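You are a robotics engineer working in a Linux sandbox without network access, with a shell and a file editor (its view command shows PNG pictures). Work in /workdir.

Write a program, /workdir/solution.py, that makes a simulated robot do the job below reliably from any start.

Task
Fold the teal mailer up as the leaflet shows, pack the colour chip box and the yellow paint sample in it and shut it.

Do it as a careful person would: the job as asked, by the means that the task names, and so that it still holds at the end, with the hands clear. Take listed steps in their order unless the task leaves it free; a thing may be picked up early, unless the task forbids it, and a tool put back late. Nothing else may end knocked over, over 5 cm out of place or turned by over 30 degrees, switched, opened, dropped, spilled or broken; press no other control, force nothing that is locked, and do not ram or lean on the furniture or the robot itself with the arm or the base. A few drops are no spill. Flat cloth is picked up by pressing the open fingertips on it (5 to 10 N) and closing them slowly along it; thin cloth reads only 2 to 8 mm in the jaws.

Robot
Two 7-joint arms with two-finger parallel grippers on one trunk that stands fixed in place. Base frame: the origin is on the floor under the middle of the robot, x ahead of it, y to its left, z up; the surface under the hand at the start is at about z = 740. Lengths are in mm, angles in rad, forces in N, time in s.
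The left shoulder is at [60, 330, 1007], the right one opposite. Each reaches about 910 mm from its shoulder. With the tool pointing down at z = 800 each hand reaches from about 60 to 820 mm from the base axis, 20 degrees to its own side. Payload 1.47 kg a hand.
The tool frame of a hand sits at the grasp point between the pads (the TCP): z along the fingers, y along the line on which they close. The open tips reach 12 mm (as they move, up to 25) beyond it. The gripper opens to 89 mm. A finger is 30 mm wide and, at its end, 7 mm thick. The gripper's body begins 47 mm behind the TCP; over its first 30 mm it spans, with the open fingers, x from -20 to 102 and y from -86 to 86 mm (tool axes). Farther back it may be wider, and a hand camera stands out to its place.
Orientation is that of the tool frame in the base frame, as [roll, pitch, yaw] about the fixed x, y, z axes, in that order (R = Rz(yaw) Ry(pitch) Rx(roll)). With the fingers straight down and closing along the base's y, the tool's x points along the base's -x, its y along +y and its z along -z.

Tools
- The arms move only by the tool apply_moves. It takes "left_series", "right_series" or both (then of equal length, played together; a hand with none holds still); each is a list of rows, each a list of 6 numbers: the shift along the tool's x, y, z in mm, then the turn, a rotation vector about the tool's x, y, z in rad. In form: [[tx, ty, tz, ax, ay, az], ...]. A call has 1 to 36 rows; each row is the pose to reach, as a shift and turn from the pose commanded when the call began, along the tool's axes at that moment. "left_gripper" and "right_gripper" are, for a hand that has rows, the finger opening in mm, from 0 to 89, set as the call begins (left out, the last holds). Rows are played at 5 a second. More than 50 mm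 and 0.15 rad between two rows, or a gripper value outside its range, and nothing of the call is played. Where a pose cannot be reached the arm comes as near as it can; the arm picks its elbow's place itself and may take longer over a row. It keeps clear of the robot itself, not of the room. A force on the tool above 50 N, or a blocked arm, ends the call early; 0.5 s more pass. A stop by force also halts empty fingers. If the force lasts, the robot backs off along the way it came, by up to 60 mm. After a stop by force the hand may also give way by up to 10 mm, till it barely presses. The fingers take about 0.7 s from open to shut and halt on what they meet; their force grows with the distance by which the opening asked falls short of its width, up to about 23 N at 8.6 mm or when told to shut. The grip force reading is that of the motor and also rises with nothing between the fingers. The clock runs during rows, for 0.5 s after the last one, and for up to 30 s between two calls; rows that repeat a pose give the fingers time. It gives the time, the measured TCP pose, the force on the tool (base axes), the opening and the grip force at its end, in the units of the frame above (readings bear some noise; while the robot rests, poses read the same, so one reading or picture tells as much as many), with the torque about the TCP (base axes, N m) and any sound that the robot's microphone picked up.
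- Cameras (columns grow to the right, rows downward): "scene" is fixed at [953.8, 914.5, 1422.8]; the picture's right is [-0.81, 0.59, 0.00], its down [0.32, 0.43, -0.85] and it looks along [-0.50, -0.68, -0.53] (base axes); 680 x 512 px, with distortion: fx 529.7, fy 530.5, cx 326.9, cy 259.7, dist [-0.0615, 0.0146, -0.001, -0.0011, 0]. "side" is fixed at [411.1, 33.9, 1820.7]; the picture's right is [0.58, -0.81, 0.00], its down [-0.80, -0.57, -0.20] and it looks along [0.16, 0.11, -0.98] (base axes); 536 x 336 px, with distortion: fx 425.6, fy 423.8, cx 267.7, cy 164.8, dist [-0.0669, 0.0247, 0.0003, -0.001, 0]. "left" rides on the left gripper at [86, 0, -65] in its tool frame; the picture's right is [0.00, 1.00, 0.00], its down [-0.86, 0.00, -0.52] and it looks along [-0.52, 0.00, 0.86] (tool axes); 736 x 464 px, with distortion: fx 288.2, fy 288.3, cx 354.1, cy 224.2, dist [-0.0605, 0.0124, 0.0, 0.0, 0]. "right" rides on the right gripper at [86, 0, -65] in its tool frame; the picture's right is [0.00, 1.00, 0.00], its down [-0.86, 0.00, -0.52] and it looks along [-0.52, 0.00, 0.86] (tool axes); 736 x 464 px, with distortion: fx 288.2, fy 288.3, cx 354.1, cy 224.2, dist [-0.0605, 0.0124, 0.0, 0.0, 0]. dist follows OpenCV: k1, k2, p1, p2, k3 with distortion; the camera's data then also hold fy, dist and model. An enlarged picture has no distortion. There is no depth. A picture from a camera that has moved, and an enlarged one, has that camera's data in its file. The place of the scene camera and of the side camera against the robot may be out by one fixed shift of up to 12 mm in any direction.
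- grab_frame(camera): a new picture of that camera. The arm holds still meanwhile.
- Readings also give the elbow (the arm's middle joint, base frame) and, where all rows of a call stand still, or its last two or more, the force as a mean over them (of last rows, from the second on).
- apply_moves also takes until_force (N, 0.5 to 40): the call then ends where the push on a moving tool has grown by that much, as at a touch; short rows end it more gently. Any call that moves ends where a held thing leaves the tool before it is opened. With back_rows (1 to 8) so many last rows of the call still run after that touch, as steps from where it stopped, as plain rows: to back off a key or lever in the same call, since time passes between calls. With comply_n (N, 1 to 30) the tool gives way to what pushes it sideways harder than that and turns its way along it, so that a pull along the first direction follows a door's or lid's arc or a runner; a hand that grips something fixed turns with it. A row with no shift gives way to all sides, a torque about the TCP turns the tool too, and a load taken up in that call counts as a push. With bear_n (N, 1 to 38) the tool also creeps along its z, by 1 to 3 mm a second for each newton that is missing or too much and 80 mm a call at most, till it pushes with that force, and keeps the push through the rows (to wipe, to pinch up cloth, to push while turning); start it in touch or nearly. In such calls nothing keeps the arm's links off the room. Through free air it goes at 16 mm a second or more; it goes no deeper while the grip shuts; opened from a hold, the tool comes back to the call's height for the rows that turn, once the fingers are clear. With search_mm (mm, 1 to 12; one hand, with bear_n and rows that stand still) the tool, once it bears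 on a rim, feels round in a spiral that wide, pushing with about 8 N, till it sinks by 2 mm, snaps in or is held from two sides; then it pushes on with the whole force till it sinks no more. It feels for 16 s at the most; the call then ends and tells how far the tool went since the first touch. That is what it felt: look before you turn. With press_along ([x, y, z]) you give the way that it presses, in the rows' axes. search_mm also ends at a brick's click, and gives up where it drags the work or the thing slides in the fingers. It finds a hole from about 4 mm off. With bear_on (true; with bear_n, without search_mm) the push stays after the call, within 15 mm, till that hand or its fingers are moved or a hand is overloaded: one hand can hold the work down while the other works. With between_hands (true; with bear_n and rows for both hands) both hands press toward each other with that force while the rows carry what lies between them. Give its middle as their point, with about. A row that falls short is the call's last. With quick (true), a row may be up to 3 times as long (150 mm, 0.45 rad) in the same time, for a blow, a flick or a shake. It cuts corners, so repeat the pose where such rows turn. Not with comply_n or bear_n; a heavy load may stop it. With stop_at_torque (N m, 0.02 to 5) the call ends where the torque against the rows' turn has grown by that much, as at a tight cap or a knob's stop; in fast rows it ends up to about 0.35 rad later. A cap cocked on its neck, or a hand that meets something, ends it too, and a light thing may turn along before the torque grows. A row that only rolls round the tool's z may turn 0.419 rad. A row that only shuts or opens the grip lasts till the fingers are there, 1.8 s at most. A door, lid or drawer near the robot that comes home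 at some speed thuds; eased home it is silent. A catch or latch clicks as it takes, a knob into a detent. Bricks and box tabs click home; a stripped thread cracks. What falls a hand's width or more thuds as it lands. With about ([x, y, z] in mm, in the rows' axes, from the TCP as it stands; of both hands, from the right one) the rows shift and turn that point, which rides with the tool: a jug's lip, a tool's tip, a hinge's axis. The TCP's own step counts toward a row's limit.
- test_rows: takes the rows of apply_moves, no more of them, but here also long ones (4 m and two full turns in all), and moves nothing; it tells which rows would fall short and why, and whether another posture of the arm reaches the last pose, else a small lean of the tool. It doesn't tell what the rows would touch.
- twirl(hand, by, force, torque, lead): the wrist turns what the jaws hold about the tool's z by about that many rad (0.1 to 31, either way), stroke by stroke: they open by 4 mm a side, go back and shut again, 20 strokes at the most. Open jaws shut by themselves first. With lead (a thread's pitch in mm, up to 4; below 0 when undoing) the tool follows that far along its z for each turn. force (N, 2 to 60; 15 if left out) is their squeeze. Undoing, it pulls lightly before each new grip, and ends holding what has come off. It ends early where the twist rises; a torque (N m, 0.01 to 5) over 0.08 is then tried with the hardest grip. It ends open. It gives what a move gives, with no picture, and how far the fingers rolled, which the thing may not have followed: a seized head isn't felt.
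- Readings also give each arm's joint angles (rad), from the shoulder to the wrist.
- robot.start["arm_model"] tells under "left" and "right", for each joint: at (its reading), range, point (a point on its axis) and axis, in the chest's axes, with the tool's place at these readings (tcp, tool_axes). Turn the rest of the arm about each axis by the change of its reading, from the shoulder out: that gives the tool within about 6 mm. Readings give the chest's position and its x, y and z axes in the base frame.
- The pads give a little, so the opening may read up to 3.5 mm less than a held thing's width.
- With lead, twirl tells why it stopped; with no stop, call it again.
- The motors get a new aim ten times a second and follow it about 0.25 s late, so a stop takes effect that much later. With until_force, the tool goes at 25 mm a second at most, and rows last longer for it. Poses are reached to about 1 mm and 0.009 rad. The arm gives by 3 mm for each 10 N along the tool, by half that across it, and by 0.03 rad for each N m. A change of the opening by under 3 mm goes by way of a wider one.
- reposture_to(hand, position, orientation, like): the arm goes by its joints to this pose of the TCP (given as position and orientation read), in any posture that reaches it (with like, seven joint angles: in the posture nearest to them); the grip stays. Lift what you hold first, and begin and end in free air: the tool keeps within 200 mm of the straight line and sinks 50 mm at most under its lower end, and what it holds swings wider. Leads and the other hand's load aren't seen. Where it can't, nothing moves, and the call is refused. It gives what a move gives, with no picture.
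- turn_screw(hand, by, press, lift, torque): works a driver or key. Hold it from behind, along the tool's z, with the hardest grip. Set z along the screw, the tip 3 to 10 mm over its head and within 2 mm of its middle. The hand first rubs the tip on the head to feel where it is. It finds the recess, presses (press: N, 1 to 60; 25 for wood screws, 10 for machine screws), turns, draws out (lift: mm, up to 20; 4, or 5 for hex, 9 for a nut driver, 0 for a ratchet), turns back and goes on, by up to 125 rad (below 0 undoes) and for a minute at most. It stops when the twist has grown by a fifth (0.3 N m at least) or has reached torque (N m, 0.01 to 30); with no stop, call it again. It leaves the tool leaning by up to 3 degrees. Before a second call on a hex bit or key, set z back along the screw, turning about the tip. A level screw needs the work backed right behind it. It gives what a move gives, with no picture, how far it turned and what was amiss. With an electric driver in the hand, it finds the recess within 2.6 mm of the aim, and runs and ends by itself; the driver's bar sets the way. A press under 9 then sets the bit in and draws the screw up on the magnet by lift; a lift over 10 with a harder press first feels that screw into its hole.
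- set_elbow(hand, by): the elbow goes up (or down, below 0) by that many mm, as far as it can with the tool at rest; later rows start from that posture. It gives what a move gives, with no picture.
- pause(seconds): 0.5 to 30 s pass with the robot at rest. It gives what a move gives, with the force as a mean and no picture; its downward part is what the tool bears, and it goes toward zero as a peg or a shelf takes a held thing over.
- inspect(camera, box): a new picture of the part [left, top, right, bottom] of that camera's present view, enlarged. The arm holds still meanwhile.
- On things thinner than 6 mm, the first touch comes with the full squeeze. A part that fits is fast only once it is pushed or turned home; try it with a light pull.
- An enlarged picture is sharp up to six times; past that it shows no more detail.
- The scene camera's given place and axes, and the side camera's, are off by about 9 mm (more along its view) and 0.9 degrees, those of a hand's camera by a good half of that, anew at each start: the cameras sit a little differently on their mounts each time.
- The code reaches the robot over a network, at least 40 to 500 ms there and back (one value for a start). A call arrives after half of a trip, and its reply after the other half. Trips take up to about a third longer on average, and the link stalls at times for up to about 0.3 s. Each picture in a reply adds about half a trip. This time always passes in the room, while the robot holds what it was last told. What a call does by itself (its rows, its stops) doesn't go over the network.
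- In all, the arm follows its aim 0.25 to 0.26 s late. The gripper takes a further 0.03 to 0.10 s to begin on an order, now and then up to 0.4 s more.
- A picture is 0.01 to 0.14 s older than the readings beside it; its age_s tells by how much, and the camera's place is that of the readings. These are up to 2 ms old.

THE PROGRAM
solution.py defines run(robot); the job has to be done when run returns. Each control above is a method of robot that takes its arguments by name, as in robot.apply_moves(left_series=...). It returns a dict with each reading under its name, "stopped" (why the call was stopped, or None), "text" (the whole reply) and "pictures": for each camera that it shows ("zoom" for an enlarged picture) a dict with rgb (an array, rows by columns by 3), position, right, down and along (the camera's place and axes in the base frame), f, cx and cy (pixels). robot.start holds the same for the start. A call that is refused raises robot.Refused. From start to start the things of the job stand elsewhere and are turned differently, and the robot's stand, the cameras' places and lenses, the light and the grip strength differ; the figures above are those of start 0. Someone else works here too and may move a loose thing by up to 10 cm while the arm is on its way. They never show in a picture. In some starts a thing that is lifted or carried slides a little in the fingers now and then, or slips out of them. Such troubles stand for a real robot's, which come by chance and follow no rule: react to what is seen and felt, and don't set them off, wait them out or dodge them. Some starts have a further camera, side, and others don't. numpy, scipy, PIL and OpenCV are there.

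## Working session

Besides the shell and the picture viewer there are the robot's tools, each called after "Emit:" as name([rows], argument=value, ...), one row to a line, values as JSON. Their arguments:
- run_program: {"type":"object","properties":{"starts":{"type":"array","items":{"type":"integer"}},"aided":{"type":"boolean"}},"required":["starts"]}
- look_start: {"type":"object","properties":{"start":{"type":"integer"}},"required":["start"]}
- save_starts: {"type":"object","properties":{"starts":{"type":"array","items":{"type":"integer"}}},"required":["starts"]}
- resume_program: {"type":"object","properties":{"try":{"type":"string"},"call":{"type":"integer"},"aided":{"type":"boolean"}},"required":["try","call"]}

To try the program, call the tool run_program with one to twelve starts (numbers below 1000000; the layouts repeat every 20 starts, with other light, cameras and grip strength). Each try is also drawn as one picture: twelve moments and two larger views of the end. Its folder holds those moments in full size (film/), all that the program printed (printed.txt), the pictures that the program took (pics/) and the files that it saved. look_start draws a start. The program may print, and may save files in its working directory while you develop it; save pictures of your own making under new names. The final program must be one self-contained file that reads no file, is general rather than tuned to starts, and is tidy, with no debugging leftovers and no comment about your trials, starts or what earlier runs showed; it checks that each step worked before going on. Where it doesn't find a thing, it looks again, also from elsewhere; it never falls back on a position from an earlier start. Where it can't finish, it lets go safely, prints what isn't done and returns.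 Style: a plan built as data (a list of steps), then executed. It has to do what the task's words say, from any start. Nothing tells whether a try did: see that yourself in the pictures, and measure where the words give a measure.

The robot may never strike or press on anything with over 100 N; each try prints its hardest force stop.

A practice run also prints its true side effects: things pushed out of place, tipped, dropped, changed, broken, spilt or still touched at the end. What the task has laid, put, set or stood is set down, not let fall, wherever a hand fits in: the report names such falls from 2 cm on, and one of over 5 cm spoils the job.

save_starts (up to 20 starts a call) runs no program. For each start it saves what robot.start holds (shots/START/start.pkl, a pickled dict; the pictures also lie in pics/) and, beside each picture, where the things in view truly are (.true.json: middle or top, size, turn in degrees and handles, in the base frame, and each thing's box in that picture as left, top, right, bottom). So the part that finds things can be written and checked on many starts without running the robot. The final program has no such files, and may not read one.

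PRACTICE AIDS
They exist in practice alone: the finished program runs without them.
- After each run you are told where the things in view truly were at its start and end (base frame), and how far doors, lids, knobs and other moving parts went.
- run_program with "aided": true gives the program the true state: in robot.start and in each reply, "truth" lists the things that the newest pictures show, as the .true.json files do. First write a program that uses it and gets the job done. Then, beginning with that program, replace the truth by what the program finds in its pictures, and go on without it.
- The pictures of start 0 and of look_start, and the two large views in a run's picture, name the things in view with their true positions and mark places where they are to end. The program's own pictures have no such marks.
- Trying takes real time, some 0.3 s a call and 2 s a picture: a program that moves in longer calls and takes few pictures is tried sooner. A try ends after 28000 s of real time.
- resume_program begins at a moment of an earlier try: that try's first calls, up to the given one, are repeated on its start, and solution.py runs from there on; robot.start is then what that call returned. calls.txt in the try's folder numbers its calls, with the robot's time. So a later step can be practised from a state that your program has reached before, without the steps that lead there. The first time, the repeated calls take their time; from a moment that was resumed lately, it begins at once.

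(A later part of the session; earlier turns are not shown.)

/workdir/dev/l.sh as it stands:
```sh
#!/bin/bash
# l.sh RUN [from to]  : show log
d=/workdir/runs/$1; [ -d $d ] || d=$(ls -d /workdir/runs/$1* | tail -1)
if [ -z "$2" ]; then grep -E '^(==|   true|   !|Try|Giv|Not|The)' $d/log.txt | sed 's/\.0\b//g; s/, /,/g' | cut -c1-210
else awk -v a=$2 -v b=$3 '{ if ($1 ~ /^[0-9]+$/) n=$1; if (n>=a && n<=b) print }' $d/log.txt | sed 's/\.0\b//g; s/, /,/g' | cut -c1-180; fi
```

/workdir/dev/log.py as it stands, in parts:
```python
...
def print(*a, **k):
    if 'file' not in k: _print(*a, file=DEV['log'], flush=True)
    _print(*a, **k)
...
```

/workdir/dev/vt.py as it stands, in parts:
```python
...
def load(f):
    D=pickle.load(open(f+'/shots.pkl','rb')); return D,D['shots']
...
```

Emit:
resume_program(try="049_start0", call=193, aided=true)

```text
start 0: the program ran to its end; ended at 386 s after 3 calls; force stops 0; side effects: sample box front is still touched; picture: runs/050_start0/film.png
truly, at the start (base frame, mm): teal mailer middle [560.0, 73.0, 741.0], turned -122.0 degrees; colour chip box middle [566.0, -156.0, 748.0], turned 50.0 degrees; teal mailer inside top [563.0, 71.0, 743.0], turned -122.0 degrees; yellow paint sample middle [574.0, 381.0, 750.0], turned 100.0 degrees; teal mailer right inner wall middle [466.0, -78.0, 741.0], turned to -0.0 degrees (shut 90.0, open 0.0); teal mailer right wall top middle [483.0, -51.0, 741.0], turned to -0.0 degrees (shut 90.0, open 0.0); teal mailer right outer wall middle [500.0, -23.0, 741.0], turned to -0.0 degrees (shut 90.0, open 0.0); teal mailer right back ear middle [573.0, -56.0, 741.0], turned to 0.0 degrees (shut 90.0, open 0.0); teal mailer right front ear middle [438.0, 28.0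, 741.0], turned to -0.0 degrees (shut 90.0, open 0.0); teal mailer right lid wing middle [647.0, -91.0, 741.0], turned to 0.0 degrees (shut 90.0, open 0.0); teal mailer back wall middle [629.0, 30.0, 741.0], turned to -0.0 degrees (shut 90.0, open 0.0); teal mailer front wall middle [492.0, 116.0, 741.0], turned to 0.0 degrees (shut 90.0, open 0.0); teal mailer lid middle [696.0, -12.0, 741.0], turned to -0.0 degrees (shut 90.0, open 0.0); teal mailer tuck flap middle [760.0, -52.0, 741.0], turned to -0.0 degrees (shut 90.0, open 0.0); teal mailer left back ear middle [682.0, 118.0, 741.0], turned to 0.0 degrees (shut 90.0, open 0.0); teal mailer left front ear middle [547.0, 202.0, 741.0], turned to -0.0 degrees (shut 90.0, open 0.0)
truly, at the end (base frame, mm): teal mailer middle [538.0, 44.0, 770.0], turned 89.0 degrees; colour chip box middle [539.0, -265.0, 748.0], turned -1.0 degrees; teal mailer inside top [534.0, 45.0, 771.0], turned 89.0 degrees; yellow paint sample middle [574.0, 381.0, 750.0], turned 100.0 degrees; teal mailer right front ear middle [569.0, 129.0, 769.0], turned to 89.4 degrees (shut 90.0, open 0.0); teal mailer front wall middle [590.0, 53.0, 797.0], turned to 89.7 degrees (shut 90.0, open 0.0); teal mailer right wall top middle [539.0, 140.0, 798.0], turned to 91.5 degrees (shut 90.0, open 0.0); teal mailer left inner wall middle [535.0, -119.0, 840.0], turned to 0.6 degrees (shut 90.0, open 0.0); teal mailer right inner wall middle [539.0, 127.0, 772.0], turned to 87.8 degrees (shut 90.0, open 0.0); teal mailer right outer wall middle [540.0, 133.0, 769.0], turned to 89.5 degrees (shut 90.0, open 0.0); teal mailer left wall top middle [536.0, -90.0, 825.0], turned to 0.8 degrees (shut 90.0, open 0.0); teal mailer right back ear middle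 [508.0, 131.0, 771.0], turned to 89.4 degrees (shut 90.0, open 0.0); teal mailer left outer wall middle [536.0, -61.0, 811.0], turned to 6.1 degrees (shut 90.0, open 0.0); teal mailer back wall middle [484.0, 55.0, 797.0], turned to 85.0 degrees (shut 90.0, open 0.0); teal mailer left front ear middle [566.0, -23.0, 824.0], turned to 87.8 degrees (shut 90.0, open 0.0); teal mailer right lid wing middle [480.0, 170.0, 840.0], turned to 1.3 degrees (shut 90.0, open 0.0)
truly, parts that move: teal mailer right inner wall turns from 90 (shut) to 0 (open) degrees: -0 at the start, -0 to 109.2 on the way, 87.8 at the end; teal mailer right wall top turns from 90 (shut) to 0 (open) degrees: -0 at the start, -0 to 95.7 on the way, 91.5 at the end; teal mailer right outer wall turns from 90 (shut) to 0 (open) degrees: -0 at the start, -0 to 90.4 on the way, 89.5 at the end; teal mailer right back ear turns from 90 (shut) to 0 (open) degrees: 0 at the start, -31.3 to 162 on the way, 89.4 at the end; teal mailer right front ear turns from 90 (shut) to 0 (open) degrees: -0 at the start, -17 to 163.3 on the way, 89.4 at the end; teal mailer right lid wing turns from 90 (shut) to 0 (open) degrees: 0 at the start, 0 to 1.5 on the way, 1.3 at the end; teal mailer back wall turns from 90 (shut) to 0 (open) degrees: -0 at the start, -0.1 to 150.2 on the way, 85 at the end; teal mailer front wall turns from 90 (shut) to 0 (open) degrees: 0 at the start, 0 to 144.5 on the way, 89.7 at the end
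3 (538.0,44.0,88.9) Lfe=89 FW=90 Lh2=92 Lh3=88 Lh1=90 Lbe=89 Rh1=6 BW=85 Rfe=88 l[49.3, -51.2, 45.3]F[-0.3, -0.7, -0.6]w3.0 r[-185.4, -8.7, 45.9]F[0.0, -0.2, 0.4]w54.6
(539.0,-265.0,-1.0) {'name': 'teal mailer', 'centre': [538.0, 44.0, 770.0], 'size': [166.0, 103.0, 3.0], 'yaw': 89.0, 'tilt': 20, 'foot_top_z': [740.0, 799.0], 'stamp': 0}
{'teal mailer front wall': [590.0, 53.0, 797.0], 'teal mailer right wall top': [539.0, 140.0, 798.0], 'teal mailer left inner wall': [535.0, -119.0, 840.0], 'teal mailer right inner wall': [539.0, 127.0, 772.0], 'teal mailer right outer wall': [540.0, 133.0, 769.0], 'teal mailer left wall top': [536.0, -90.0, 825.0], 'teal mailer left outer wall': [536.0, -61.0, 811.0], 'teal mailer back wall': [484.0, 55.0, 797.0]}
```

```bash
cd /workdir; dev/l.sh 049_start0 156 180 | cut -c1-140; dev/l.sh 049_start0 219 240 | cut -c1-140
```

```text
  156 hold_front_wall<roll_side_wall R[-37.1,-50.9,31.7] F[-0.1,-0.4,0] w2.8 q6=0.6 E-241
  157 square_back_wall<roll_side_wall L[102.8,105.7,95.7] F[-0.6,-0.8,0.7] w0 q6=1.1 E-241
  158 square_back_wall<roll_side_wall L[164.3,80.2,96.4] F[0.2,0.4,0.6] w0 q6=1.2 E-241
  159 roll_side_wall L[249.5,-7.7,53.8] F[-0.1,0.4,0.3] w54.4 q6=1.4 E-241
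  160 roll_side_wall R[-50.5,-51.4,46.3] F[0,-0.7,0.3] w2.8 q6=0.7 E-294
  161 roll_side_wall L[187.5,-7.2,36.8] F[-0.1,-1,-0.5] w54.4 q6=1.3 E-294
  162 roll_side_wall R[-37.8,-50.5,31.9] F[0,-0.2,-0.1] w2.8 q6=0.6 E-243
  163 roll_side_wall L[62.5,-8.1,52] F[-1.1,0.7,1.5] w54.5 q6=0.7 E-240
  164 roll_side_wall L[64.5,-7.5,44] F[-0.5,-0.1,1.9] w53.9 q6=0.7 E-240
  165 roll_side_wall L[66,-7.8,37.7] F[0.6,0.4,2.6] w48.4 q6=0.7 E-244
  166 roll_side_wall L[67.7,-7.4,33.9] F[0.4,0.5,1.7] w43.7 q6=0.7 E-242
  167 roll_side_wall L[70.4,-7.2,29.7] F[-1.1,1.2,1.7] w38.1 q6=0.7 E-242
  168 roll_side_wall L[71.9,-7,8.8] F[-1.7,0.3,0.9] w34.6 q6=0.7 E-242
  169 roll_side_wall L[73.4,-6.4,8.8] F[-2.8,-0,-0.1] w26.1 q6=0.7 R[-35.2,-50.7,31.9] F[3,0.1,-0.1] w3.3 q6=0.6 E-239
  170 roll_side_wall L[76.1,-7.6,9.1] F[-3,0.7,1.3] w18.3 q6=0.7 R[-36.3,-51.3,31.5] F[2.4,-0.5,-0.8] w3.3 q6=0.6 E-239
  171 roll_side_wall L[79.6,-7.4,9.2] F[-0.9,0.2,2.1] w9.3 q6=0.7 E-239
  172 grip<roll_side_wall L[79.5,-7.6,8.1] F[-0,0.2,0.8] w30.3 q6=0.7 E-242
  173 roll_side_wall L[79.8,-7.5,86.9] F[-0.6,-0.3,-0.4] w30.3 q6=0.9 E-242
  174 seat_side_wall<roll_side_wall L[79.8,-8.2,75.3] F[-0.1,-0,0] w0 q6=1.1 E-242
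   ! 175 heard: click
  175 seat_side_wall<roll_side_wall L[79.8,-8.1,65.3] F[0.4,-0.2,4.2] w0 q6=1.1 E-242
  176 seat_side_wall<roll_side_wall L[79.2,-8.3,64.9] F[0.9,4.3,10.3] w0 q6=1.1 E-242
  177 seat_side_wall<roll_side_wall L[79.1,-8.5,64.7] F[2.1,7.4,15.9] w0 q6=1.1 E-240
  178 seat_side_wall<roll_side_wall L[79.7,-7.5,100.9] F[0.2,0.2,0.1] w0 q6=1.1 E-246
  179 grip<release_front_wall R[-36.9,-51,31.7] F[-0.2,-0.1,-0] w29.9 q6=0.6 E-246
  180 release_front_wall<roll_side_wall R[-66.4,-50.4,95] F[0.2,-0.1,-0.1] w29.9 q6=0.8 E-262
  219 fly<hold_front_wall L[106.3,-35.5,135.1] F[0.4,1.2,0] w40.2 q6=1.3 E-325
  220 fly<hold_front_wall L[63.1,-52.7,87.5] F[-0.6,0.3,0.3] w40.2 q6=1 E-325
  221 hold_front_wall<roll_side_wall L[38.5,-51.4,32.3] F[0.6,0.7,0] w40.2 q6=0.9 E-325
  222 grip<hold_front_wall L[38,-51.1,31.8] F[-0.1,-0.4,0] w2.6 q6=0.9 E-325
  223 hold_front_wall<roll_side_wall L[39,-50.2,31.8] F[-0.3,-0.4,-1] w2.6 q6=0.9 E-325
  224 carry_mailer<hold_front_wall L[-0.6,-52.4,31.9] F[-0.3,-0.7,1] w2.6 q6=0.8 E-325
   elbow left [ 232.  216. 1221.] [ 238.  241. 1226.] 
  226 roll_side_wall R[-249.1,-7.7,53.1] F[0.2,0.4,0.8] w54.4 q6=1.2 E-359
  227 roll_side_wall L[51.7,-50.5,45.8] F[0.4,1,2.5] w2.6 q6=0.9 E-359
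  228 roll_side_wall R[-186.8,-7.6,37.4] F[-0.6,0.3,3.3] w55.2 q6=1 E-337
  229 roll_side_wall L[37.5,-51.7,34.9] F[0.6,0.3,5.5] w3.2 q6=0.8 E-337
  230 roll_side_wall R[-61.9,-8.3,51.1] F[-0.4,-0.7,1] w54.4 q6=0.6 E-256
  231 roll_side_wall R[-63.4,-7.9,43.4] F[-0.2,0.6,1.5] w53.5 q6=0.6 E-242
  232 roll_side_wall R[-65.1,-8,36.8] F[-0.9,0.8,1.2] w48.5 q6=0.6 E-232
  233 roll_side_wall R[-66.8,-8.1,33] F[-0.8,0.3,0.6] w42.7 q6=0.7 E-224
  234 roll_side_wall R[-69.7,-7.9,29] F[0.3,-0.8,0.9] w37.5 q6=0.7 E-214
  235 roll_side_wall R[-69.2,-7.5,11.4] F[0.5,0.7,5] w34.2 q6=0.8 E-197
  236 roll_side_wall R[-73.5,-7.7,10.1] F[-1.4,1.9,6.6] w24.9 q6=0.8 E-194
  237 roll_side_wall R[-74.2,-7.9,10.5] F[0.8,0.5,5.9] w15.8 q6=0.7 E-200
  238 roll_side_wall R[-76.9,-7.7,10.7] F[-0.8,0.1,6.3] w4.7 q6=0.7 E-199
  239 grip<roll_side_wall R[-77.1,-7.8,10.5] F[0.3,0.1,0.5] w29.7 q6=0.7 E-200
  240 roll_side_wall R[-78.4,-7.7,88] F[0,-0.1,0.1] w29.7 q6=0.9 E-219
```

```bash
cd /workdir; dev/l.sh 049_start11 32 52 | cut -c1-170; echo; dev/l.sh 049_start6 30 82 | grep -v -E 'fly<stand|elbow' | cut -c1-170
```

```text
  33 fly<raise_front_wall L[62.7,-121.2,113.6] F[0.1,-0.2,-0.2] w44.9 q6=1.2 R[12.7,44,133.5] F[-0.3,0.2,-1] w0 q6=1 E-380
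  34 fly<raise_front_wall L[27,-92.6,105] F[-0.6,-0.2,0.2] w44.9 q6=1.3 R[34.2,24.3,123.6] F[-0.2,-0.6,-0.4] w0 q6=0.7 E-386
   elbow right [ 252. -386. 1231.] [ 239. -330. 1247.] 
  36 fly<raise_front_wall L[28.3,-91.7,101.8] F[-0.1,0.5,0.4] w44.9 q6=1.3 E-330
  37 fly<raise_front_wall L[27.7,-91,73.4] F[-0.6,0.7,-0.2] w44.9 q6=1.3 R[35.5,23.3,24.6] F[-0.9,0.8,-1.5] w0 q6=0.7 E-334
  38 fly<raise_front_wall R[33.3,26.6,27.5] F[0.6,0.8,-0.3] w0 q6=0.7 E-335
  39 touch<hold_down R[32.7,26.1,13.9] F[0.7,-0.5,1] w0 q6=0.7 E-335
  40 hold_down<raise_front_wall R[33.2,26.7,13.2] F[-0.8,-1.1,18.7] w0 q6=0.7 E-339
  41 raise_front_wall<fold_front_wall L[28.4,-91.1,10.1] F[-0.8,0.6,-0.5] w44.9 q6=1.1 R[33.2,26.7,13.2] F[-2.2,-3.2,26.2] w0 q6=0.7 E-339
  42 touch<raise_front_wall L[28.1,-90,3.1] F[-0.3,-0.5,-1] w44.9 q6=1.1 R[33.2,26.7,13.2] F[-1.3,-2.7,25.2] w0 q6=0.7 E-339
  43 raise_front_wall<fold_front_wall L[27.2,-50.1,47.5] F[0,0,0.4] w44.9 q6=1.2 R[33.3,27.3,13.1] F[-2,-2,25.5] w0 q6=0.7 E-339
  44 raise_front_wall<fold_front_wall L[29.7,-91.5,13] F[-0.2,-0.1,0.2] w44.9 q6=1.1 R[33.3,27.3,13.1] F[-0.2,-1.4,26.2] w0 q6=0.7 E-339
  45 raise_front_wall<fold_front_wall L[27.4,-61.4,33.7] F[-0.5,0,0.4] w44.9 q6=1.1 R[33.3,27.3,13.1] F[-1.4,-0.9,25.8] w0 q6=0.7 E-339
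  46 raise_front_wall<fold_front_wall L[26.5,-42.9,31.6] F[0.3,-0.2,-0.2] w19.6 q6=1.1 R[33.3,27.3,13.1] F[-0.5,-0.8,26.8] w0 q6=0.7 E-339
  47 raise_front_wall<fold_front_wall L[26.8,-53.5,31.6] F[-0.3,-0.3,0.2] w0.1 q6=1.1 R[33.3,27.3,13.1] F[-1.1,-0.9,26.4] w0 q6=0.7 E-339
Trying to fold up the front wall: the front wall is not between the fingers.
  48 clear_hands L[26.5,-53.4,104.9] F[-0.2,-0.3,0.7] w0.1 q6=1.3 R[33.3,27.3,13.1] F[-0.9,-0.3,26.3] w0 q6=0.7 E-339
  49 clear_hands R[15.1,68,49] F[-0.2,-0.1,0.1] w0 q6=0.8 E-351
   ! 50 left hand out of reach,approached as far as the arm can: row 4 (row 4: the arm is stretched; short by 20 mm and 0 rad)
  50 fly<stand_by L[29,-55.4,213.4] F[-0.1,0.7,0.7] w0.1 q6=1.7 R[11.2,59.9,225] F[0.1,0.3,-0.3] w0 q6=1.1 E-342
Giving up: out of reach.
Not done: fold up the front wall; fold up the back wall; fold in the right ears; fold in the left ears; roll in the left side wall; roll in the right side wall; pack the 

  30 fly<raise_front_wall L[-106.6,94,135.2] F[-0.4,-0,0.9] w0.2 q6=0.9 R[16.4,-57.4,122.2] F[0.4,-0.5,1] w45.3 q6=0.8 E-316
  31 fly<raise_front_wall L[-20.9,27.1,125.4] F[0.4,-0.4,-0.3] w0.2 q6=0.6 R[-27.9,-92.4,103.2] F[0.1,-1,-0.1] w45.3 q6=0.7 E-303
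  32 fly<raise_front_wall L[-19.3,28.6,123.4] F[0.5,0.3,0] w0.2 q6=0.6 E-303
  33 fly<raise_front_wall L[-18.9,28,25.7] F[0.9,-0.1,-0.3] w0.2 q6=0.4 R[-29,-92.9,72.9] F[-0.3,1.2,-0.2] w45.3 q6=0.6 E-303
  34 touch<hold_down L[-19,29.3,13.7] F[0.1,0.9,0.4] w0.2 q6=0.4 E-303
  35 hold_down<raise_front_wall L[-19.4,29.1,13.2] F[1.4,0.3,18.8] w0.2 q6=0.4 E-303
  36 raise_front_wall<fold_front_wall L[-19.4,29.1,13.2] F[1.8,0.2,24.7] w0.2 q6=0.4 R[-30.6,-93.8,9.6] F[0.2,-0.6,-0.6] w45.3 q6=0.4 E-290
  37 touch<raise_front_wall L[-19.4,29,13.2] F[1.3,0.2,25.8] w0.2 q6=0.4 R[-30.8,-93.7,3.1] F[0.6,-0.6,1.1] w45.3 q6=0.4 E-291
   ! 38 stopped in row 7 (left hand): the force on the tool passed its limit at 50 N (the readings are from after the stop); the commanded pose is now the measured one
  38 raise_front_wall<fold_front_wall R[-26.8,-85.3,3.4] F[0.4,-0.7,0] w45.3 q6=0.4 E-288
Trying to fold up the front wall: stopped in row 7 (left hand): the force on the tool passed its limit at 50 N (the readings are from after the stop); the commanded pose 
  39 clear_hands L[-57.6,51.6,66.2] F[0.6,-0.7,-0.5] w0.2 q6=0.5 E-288
  40 grip<clear_hands R[-27,-85.3,5.4] F[0.1,-0.2,-0.1] w57.3 q6=0.4 E-288
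  41 clear_hands R[-27.1,-90.6,78.7] F[0.6,-0.3,0.3] w57.3 q6=0.6 E-301
== fold up the front wall call 47 t=71 cpu=1 E-347 clicks 0 M(552,-77,-56)  | (541,344,-179) (704,-349,-97)
   true M(552,-77,-56)  | (541,344,-179) (704,-349,-97)
  48 fly<raise_front_wall L[-103.2,93.1,133.8] F[-0.6,-0.3,0.2] w0.2 q6=0.9 R[20.9,-59.5,124.2] F[-0.9,-0.1,-0.3] w44.3 q6=0.9 E-310
  49 fly<raise_front_wall L[-18.6,28,124.1] F[0.4,-0.1,-0.1] w0.2 q6=0.6 R[-24,-92.8,104.3] F[-0.2,0.1,0.2] w44.7 q6=0.7 E-302
  50 fly<raise_front_wall R[-28.2,-92.2,102.7] F[0.5,0.6,0.3] w44.7 q6=0.7 E-302
  51 fly<raise_front_wall L[-20.1,27.7,24] F[-0.1,-0.4,-0.4] w0.2 q6=0.4 R[-28.4,-92.2,72.4] F[0.6,-0.4,-0.6] w44.7 q6=0.6 E-296
  53 touch<hold_down L[-19.6,28.6,13.7] F[0.1,-0.9,1.5] w0.2 q6=0.5 E-296
  54 hold_down<raise_front_wall L[-20,28.5,13.2] F[-0.3,-0.4,18.8] w0.2 q6=0.5 E-296
  55 raise_front_wall<fold_front_wall L[-20,28.6,13.2] F[0.7,0.3,27.1] w0.2 q6=0.5 R[-29.8,-92.8,8.4] F[0.3,0.3,0.1] w44.7 q6=0.4 E-276
  56 touch<raise_front_wall L[-20,28.5,13.2] F[1.3,0.8,26.3] w0.2 q6=0.5 R[-27.4,-92.5,3.1] F[-0.5,-1.1,-0.1] w44.7 q6=0.4 E-276
   ! 57 stopped in row 13 (left hand): the force on the tool passed its limit at 50 N (the readings are from after the stop); the commanded pose is now the measured one
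  57 raise_front_wall<fold_front_wall L[-20.2,30.9,13.7] F[-0.2,0.1,3.1] w0.2 q6=0.5 R[-28.7,-81.8,18.2] F[0.2,-0.1,1.8] w44.7 q6=0.5 E-276
Trying to fold up the front wall: stopped in row 13 (left hand): the force on the tool passed its limit at 50 N (the readings are from after the stop); the commanded pose
  58 clear_hands L[-56.8,53.4,67.1] F[0.4,0.4,0.8] w0.2 q6=0.6 E-278
  59 grip<clear_hands R[-28.6,-82.4,18.8] F[-0.1,-0.1,0] w56.7 q6=0.5 E-278
  60 clear_hands R[-29.2,-88,89.9] F[0.3,0.9,-0.1] w56.4 q6=0.6 E-295
== fold up the front wall call 66 t=103 cpu=1 E-333 clicks 0 M(555,-75,-56.4)  | (541,344,-179) (704,-349,-97)
   true M(555,-75,-56.4)  | (541,344,-179) (704,-349,-97)
  67 fly<raise_front_wall L[-101.7,89.9,134.4] F[-0.3,0.2,-0.1] w0.2 q6=0.9 R[17.2,-58.7,122.1] F[1,0.3,0.4] w45.2 q6=0.9 E-300
  68 fly<raise_front_wall L[-20.2,26.3,124.1] F[-0.7,-0.3,0.2] w0.2 q6=0.6 R[-28.6,-91.4,104.1] F[1.4,0.1,1.4] w45.2 q6=0.7 E-297
  69 fly<raise_front_wall L[-17.5,26.1,27.2] F[0.2,0.3,0.7] w0.2 q6=0.5 R[-28.4,-92.1,75.2] F[-1,-0.4,0.1] w45.2 q6=0.6 E-289
  70 fly<raise_front_wall L[-19.1,27.6,25.3] F[-0.5,-1,-0.2] w0.2 q6=0.5 R[-27.6,-92.2,71.7] F[0.2,-0.4,0.8] w45.2 q6=0.6 E-285
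  71 touch<hold_down L[-20.7,28,13.8] F[-0.9,-0,1.4] w0.2 q6=0.5 E-285
  72 hold_down<raise_front_wall L[-20.8,28.3,13.2] F[0.6,0.1,19.1] w0.2 q6=0.4 E-285
  73 raise_front_wall<fold_front_wall L[-20.8,28.3,13.2] F[2.6,-1.2,26.8] w0.2 q6=0.4 R[-29.2,-91.9,7.7] F[-0.2,1.1,0.4] w45.2 q6=0.4 E-265
  74 touch<raise_front_wall L[-21,28.2,13.2] F[1.6,-0.2,26.8] w0.2 q6=0.4 R[-28.1,-92.4,3.1] F[-0.2,0.2,0.5] w45.2 q6=0.4 E-265
  75 raise_front_wall<fold_front_wall L[-20.9,30,13.2] F[2,1.1,26.3] w0.2 q6=0.4 R[-27.6,-51.7,55.8] F[-1.2,-11.8,15.4] w47.9 q6=0.6 E-267
  76 raise_front_wall<fold_front_wall L[-21,30,13.2] F[1.2,1.7,26.9] w0.2 q6=0.4 R[-25.7,-90.4,11.5] F[-0.5,0.5,-0.7] w45.2 q6=0.4 E-266
  77 raise_front_wall<fold_front_wall L[-21,30.1,13.2] F[1.8,2.9,25.5] w0.2 q6=0.4 R[-26.8,-61,35.7] F[0.9,-3.3,1.2] w46.3 q6=0.5 E-264
  78 raise_front_wall<fold_front_wall L[-21,30.1,13.2] F[1.4,1.6,26.6] w0.2 q6=0.4 R[-27.4,-42.7,32.5] F[0.4,-4.7,2.8] w20.9 q6=0.5 E-259
  79 raise_front_wall<fold_front_wall L[-21,30,13.2] F[1.1,1.7,26.4] w0.2 q6=0.4 R[-27.4,-50.4,31.4] F[-0.5,-0.3,0.1] w2.8 q6=0.7 E-254
  80 raise_front_wall<fold_front_wall L[-93.1,67.8,87.2] F[-0.8,0.3,-0.5] w0.2 q6=0.7 E-254
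```

```bash
cd /workdir; ls runs/049_start6 | head -8; cat runs/049_start6/printed.txt | head; sed -n '36,39p' runs/049_start6/calls.txt; cat dev/mock.py | head -150; cat dev/stop.py
```

```text
calls.txt
film
film.png
log.txt
pics
printed.txt
shots.pkl
solution.py
Trying to fold up the front wall: stopped in row 7 (left hand): the force on the tool passed its limit at 50 N (the readings are from after the stop); the commanded pose is now the measured one.
Trying to fold up the front wall: stopped in row 13 (left hand): the force on the tool passed its limit at 50 N (the readings are from after the stop); the commanded pose is now the measured one.
The mailer is folded, packed and shut.
36 55.5 s apply_moves
37 57.4 s apply_moves
38 59.5 s apply_moves
39 61.0 s apply_moves
import sys, pickle, json, glob, numpy as np, os
sys.path.insert(0,'/workdir/dev'); os.chdir('/tmp')
import geo
from scipy.spatial.transform import Rotation as Ro
src=''.join(open(f).read() for f in sorted(glob.glob('/workdir/dev/f/[1-7]*.py')))
S={}; exec(compile(src,'sol','exec'),S)
NAME={1:'left',-1:'right'}
def caller():
    f=sys._getframe(2); n=[]
    while f and f.f_code.co_name!='carry_out':
        if f.f_code.co_name not in('move','go','call','fly_to'): n.append(f.f_code.co_name+':%d'%f.f_lineno)
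        f=f.f_back
    return n
class Robot:
    class Refused(Exception): pass
    def __init__(s,k,until):
        s.st=pickle.load(open(f'/workdir/shots/{k}/start.pkl','rb')); s.T={}; s.q={}; s.w={}; s.arm={}; s.t=0; s.rep={}; s.n=0
        for h in NAME.values():
            s.T[h]=geo.pose(Ro.from_euler('xyz',s.st[h+'_orientation']).as_matrix(),s.st[h+'_position']); s.q[h]=np.array(s.st[h+'_joint angles']); s.w[h]=89; s.arm[h]=geo.Arm(h)
        s.start=dict(s.reply(),pictures={})
    def reply(s,stopped=None):
        r=dict(stopped=stopped,text='',time_s=s.t)
        for h in NAME.values():
            r[h+'_position']=s.T[h][:3,3].tolist(); r[h+'_orientation']=Ro.from_matrix(s.T[h][:3,:3]).as_euler('xyz').tolist(); r[h+'_force']=[0,0,0]
            r[h+'_gripper_width']=s.w[h]; r[h+'_joint angles']=s.q[h].tolist(); r[h+'_elbow']=s.arm[h].fk(s.q[h])[1][3].tolist()
        return r
    def warn(s,kind,val,info):
        k=(kind,'<'.join(s.who[:2]))
        if k not in s.rep or val<s.rep[k][0]: s.rep[k]=(round(val,1),info)
    def reposture_to(s,hand,position,orientation,like):
        s.who=caller(); s.T[hand]=geo.pose(Ro.from_euler('xyz',orientation).as_matrix(),position); s.q[hand],e=s.arm[hand].ik(s.T[hand],like,80)
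        if e>3e-3: s.warn('repost',-e*300,'')
        return s.reply()
    def set_elbow(s,hand,by):
        T=s.T[hand]; q=s.q[hand].copy(); A=s.arm[hand]
        for i in range(60):
            G,P,X=A.fk(q); J=np.vstack([np.cross(X,G[:3,3]-P).T/300,X.T]); n=np.linalg.svd(J)[2][-1]
            g=np.array([np.cross(X[k],P[3]-P[k])[2] if k<3 else 0 for k in range(7)])@n
            if abs(g)<3: break
            q,e=A.ik(T,q+n*np.sign(g)*min(.08,abs(g)/300))
        s.q[hand]=q; return s.reply()
    def old(s,hand,by):
        T=s.T[hand]; q=s.q[hand].copy()
        for i in range(25):
            q2=q.copy(); q2[2]*=0.85; q2,e=s.arm[hand].ik(T,q2)
            if e<1e-3 and s.arm[hand].fk(q2)[1][3][2]>=s.arm[hand].fk(q)[1][3][2]-.01: q=q2
        s.q[hand]=q; return s.reply()
    def apply_moves(s,**a):
        s.who=caller(); s.n+=1; T0=dict(s.T); N=None
        for h in NAME.values():
            if h+'_gripper' in a: assert 0<=a[h+'_gripper']<=89 and h+'_series' in a; s.w[h]=a[h+'_gripper']
            if h+'_series' in a: assert N in(None,len(a[h+'_series'])); N=len(a[h+'_series'])
        assert 1<=N<=36; s.t+=N/5+.8
        for i in range(N):
            for h in NAME.values():
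                if h+'_series' not in a: continue
                r=np.array(a[h+'_series'][i]); T=T0[h]@geo.pose(Ro.from_rotvec(r[3:]).as_matrix(),r[:3]); d,an=geo.dist(s.T[h],T); assert d<=50 and an<=.15,(d,an,s.who)
                s.T[h]=T; s.q[h],e=s.arm[h].ik(T,s.q[h],12)
                if e>3e-3: s.warn('reach '+h,-e*300,np.round(s.q[h],1).tolist())
                P=s.arm[h].fk(s.q[h])[1]
                if h=='right' and min(P[3][1],P[5][1])<-410: s.warn('wall',min(P[3][1],P[5][1]),'elbow' if P[3][1]<P[5][1] else 'wrist')
            if i%3==0 or i==N-1:
                if np.linalg.norm(s.T['left'][:3,3]-s.T['right'][:3,3])<300:
                    d=geo.hand_hand(*[geo.hand_at(s.T[h],s.w[h]) for h in NAME.values()])
                    if d[0]<7: s.warn('hands',d[0],d[1:])
                job=S['JOB']
                if CHECK and job.mailer is not None and any(w.startswith(('fly','stand')) for w in s.who):
                    ang={k.replace('left','@').replace('right','left').replace('@','right').replace('wing','lid wing'):v for k,v in job.angles.items()}
                    for h in NAME.values():
                        if h+'_series' in a and s.T[h][2,3]<1080:
                            for k,v in geo.clear(geo.inv(job.mailer)@s.T[h],s.w[h],ang,6).items(): s.warn('clear '+h+' '+k,float(v.split(':')[0]),v)
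        if os.environ.get('Q'): print(s.who[:2],[(h[0],np.round(s.q[h],1).tolist(),np.round(s.arm[h].fk(s.q[h])[1][3]).tolist()) for h in NAME.values() if h+'_series' in a])
        return s.reply('touch' if 'until_force' in a else None)
def trial(k,until):
    T={}
    for f in glob.glob(f'/workdir/shots/{k}/pics/*.true.json'):
        for t in json.load(open(f))['things']: T[t['name']]=t
    P=lambda n:S['lying'](*T[n]['centre'][:2],T[n]['yaw'])
    class Eyes:
        def __init__(s,*a): s.start_views=[]
        def look(s,side): pass
        def fixed_views(s): return []
        def find_blank(s,v): return P('teal mailer')
        def calibrate(s,v,m): return m
        def find_good(s,g,v,near=None): return near if near is not None else P(g.name)
        def measure_mailer(s,v,m,a,c): return m,a
    S['Eyes']=Eyes; S['require']=lambda *a:None
    r=Robot(k,until); job=S['JOB']=S['Job'](r); did=[]
    for st in S['PLAN']:
        if until and st.goal.startswith(until): break
        t=r.t; ok=S['carry_out'](job,st)
        if r.t>t: did.append(st.goal[:14]+('' if ok else ' FAILED'))
        if st.goal.startswith('find'): info=f"way {[g.name[:3] for g in S['goods_in_the_way'](job)]} push {S['push_needed'](job.mailer)} scoop {np.round(S['scoop_choice'](job.mailer)).tolist()}"
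        if st.goal.startswith('move'): info+=f" parked {[np.round(p[:2,3]).tolist() for p in job.goods.values()]}"
    print(k,f'{r.t:.0f}s {r.n} calls',info,[d for d in did if 'FAILED' in d])
    for kk,v in r.rep.items(): print('    ',kk,v)
if __name__=='__main__':
    until=sys.argv[1] if sys.argv[1]!='-' else None; CHECK=not until
    for k in sys.argv[2:]: trial(int(k),until)
DEV['stop'] = 'fold up the back'
```

```bash
cd /workdir; python3 - <<'E'
import pickle,numpy as np
for k in range(20):
    s=pickle.load(open(f'shots/{k}/start.pkl','rb')); print(k,np.int32(s['right_elbow']).tolist(),np.int32(s['right_position']).tolist(),np.int32(s['left_position']).tolist(),list(s['pictures']),end=' | ' if k%2==0 else '\n')
E
dev/l.sh 049_start5 0 14 | cut -c1-150; head -12 runs/049_start5/calls.txt
```

```text
0 [88, -312, 1305] [451, -102, 988] [307, 644, 1039] ['scene', 'right', 'left', 'side'] | 1 [96, -375, 1300] [497, -242, 996] [352, 603, 1079] ['scene', 'right', 'left', 'side']
2 [92, -394, 1296] [440, -143, 1036] [459, 272, 997] ['scene', 'right', 'left', 'side'] | 3 [91, -310, 1302] [454, -90, 1014] [387, 252, 1083] ['scene', 'right', 'left', 'side']
4 [89, -406, 1290] [436, -154, 1037] [349, 606, 1046] ['scene', 'right', 'left', 'side'] | 5 [170, -492, 1231] [569, -344, 1015] [447, 117, 1008] ['scene', 'right', 'left', 'side']
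6 [50, -306, 1305] [327, -628, 1029] [449, 107, 1033] ['scene', 'right', 'left', 'side'] | 7 [94, -391, 1296] [438, -147, 991] [577, 320, 985] ['scene', 'right', 'left', 'side']
8 [93, -309, 1299] [452, -95, 976] [479, 363, 1030] ['scene', 'right', 'left', 'side'] | 9 [75, -348, 1302] [442, -134, 1040] [468, 247, 1029] ['scene', 'right', 'left', 'side']
10 [186, -276, 1271] [521, -9, 1015] [407, 324, 1047] ['scene', 'right', 'left', 'side'] | 11 [-41, -239, 1273] [252, -552, 1015] [492, 114, 980] ['scene', 'right', 'left', 'side']
12 [68, -436, 1284] [464, -282, 1014] [446, 123, 992] ['scene', 'right', 'left', 'side'] | 13 [95, -393, 1296] [438, -147, 994] [468, 224, 992] ['scene', 'right', 'left', 'side']
14 [98, -435, 1281] [501, -303, 983] [448, 114, 1018] ['scene', 'right', 'left', 'side'] | 15 [44, -363, 1299] [378, -101, 1072] [406, 221, 1030] ['scene', 'right', 'left', 'side']
16 [127, -314, 1293] [532, -197, 987] [575, 262, 996] ['scene', 'right', 'left', 'side'] | 17 [81, -440, 1283] [422, -188, 1082] [475, 636, 993] ['scene', 'right', 'left', 'side']
18 [84, -426, 1285] [430, -169, 1038] [469, 227, 1004] ['scene', 'right', 'left', 'side'] | 19 [7, -187, 1263] [305, -490, 1005] [404, 225, 1082] ['scene', 'right', 'left', 'side']
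  6 fly<stand_by L[-169.3,206.2,188.3] F[-0.9,-0.5,0.9] w0.3 q6=1.2 R[112.9,-21.9,185.9] F[-0.3,-0.2,-0.6] w0.1 q6=1.1 E-326
  7 fly<stand_by L[-175.2,210.5,154.4] F[-0.4,-0.5,-0.4] w0.3 q6=1.4 R[118.3,-26.9,153.8] F[0.3,-0.5,0.1] w0.1 q6=1.3 E-359
  8 fly<stand_by L[-175.6,211.2,150.4] F[-0.4,0.2,-0.1] w0.3 q6=1.4 R[119.4,-28,149] F[0.4,-0.1,0] w0.1 q6=1.3 E-364
== find the mailer and the goods call 13 t=22 cpu=0 E-492 clicks 0 M(506,-40,-51.1)  | (510,267,108) (577,-394,68)
   true M(506,-40,-51.1)  | (510,267,108) (577,-394,68)
  14 fly<pick_up L[-209.4,203.6,140.3] F[-0.3,0.4,-0.3] w68 q6=1.1 E-364
1 5.8 s reposture_to
2 11.8 s reposture_to
3 13.8 s apply_moves
4 14.2 s grab_frame
5 14.8 s grab_frame
6 17.7 s apply_moves
7 20.3 s apply_moves
8 21.6 s apply_moves
9 21.9 s grab_frame
10 22.4 s grab_frame
11 22.9 s grab_frame
12 23.4 s grab_frame
```

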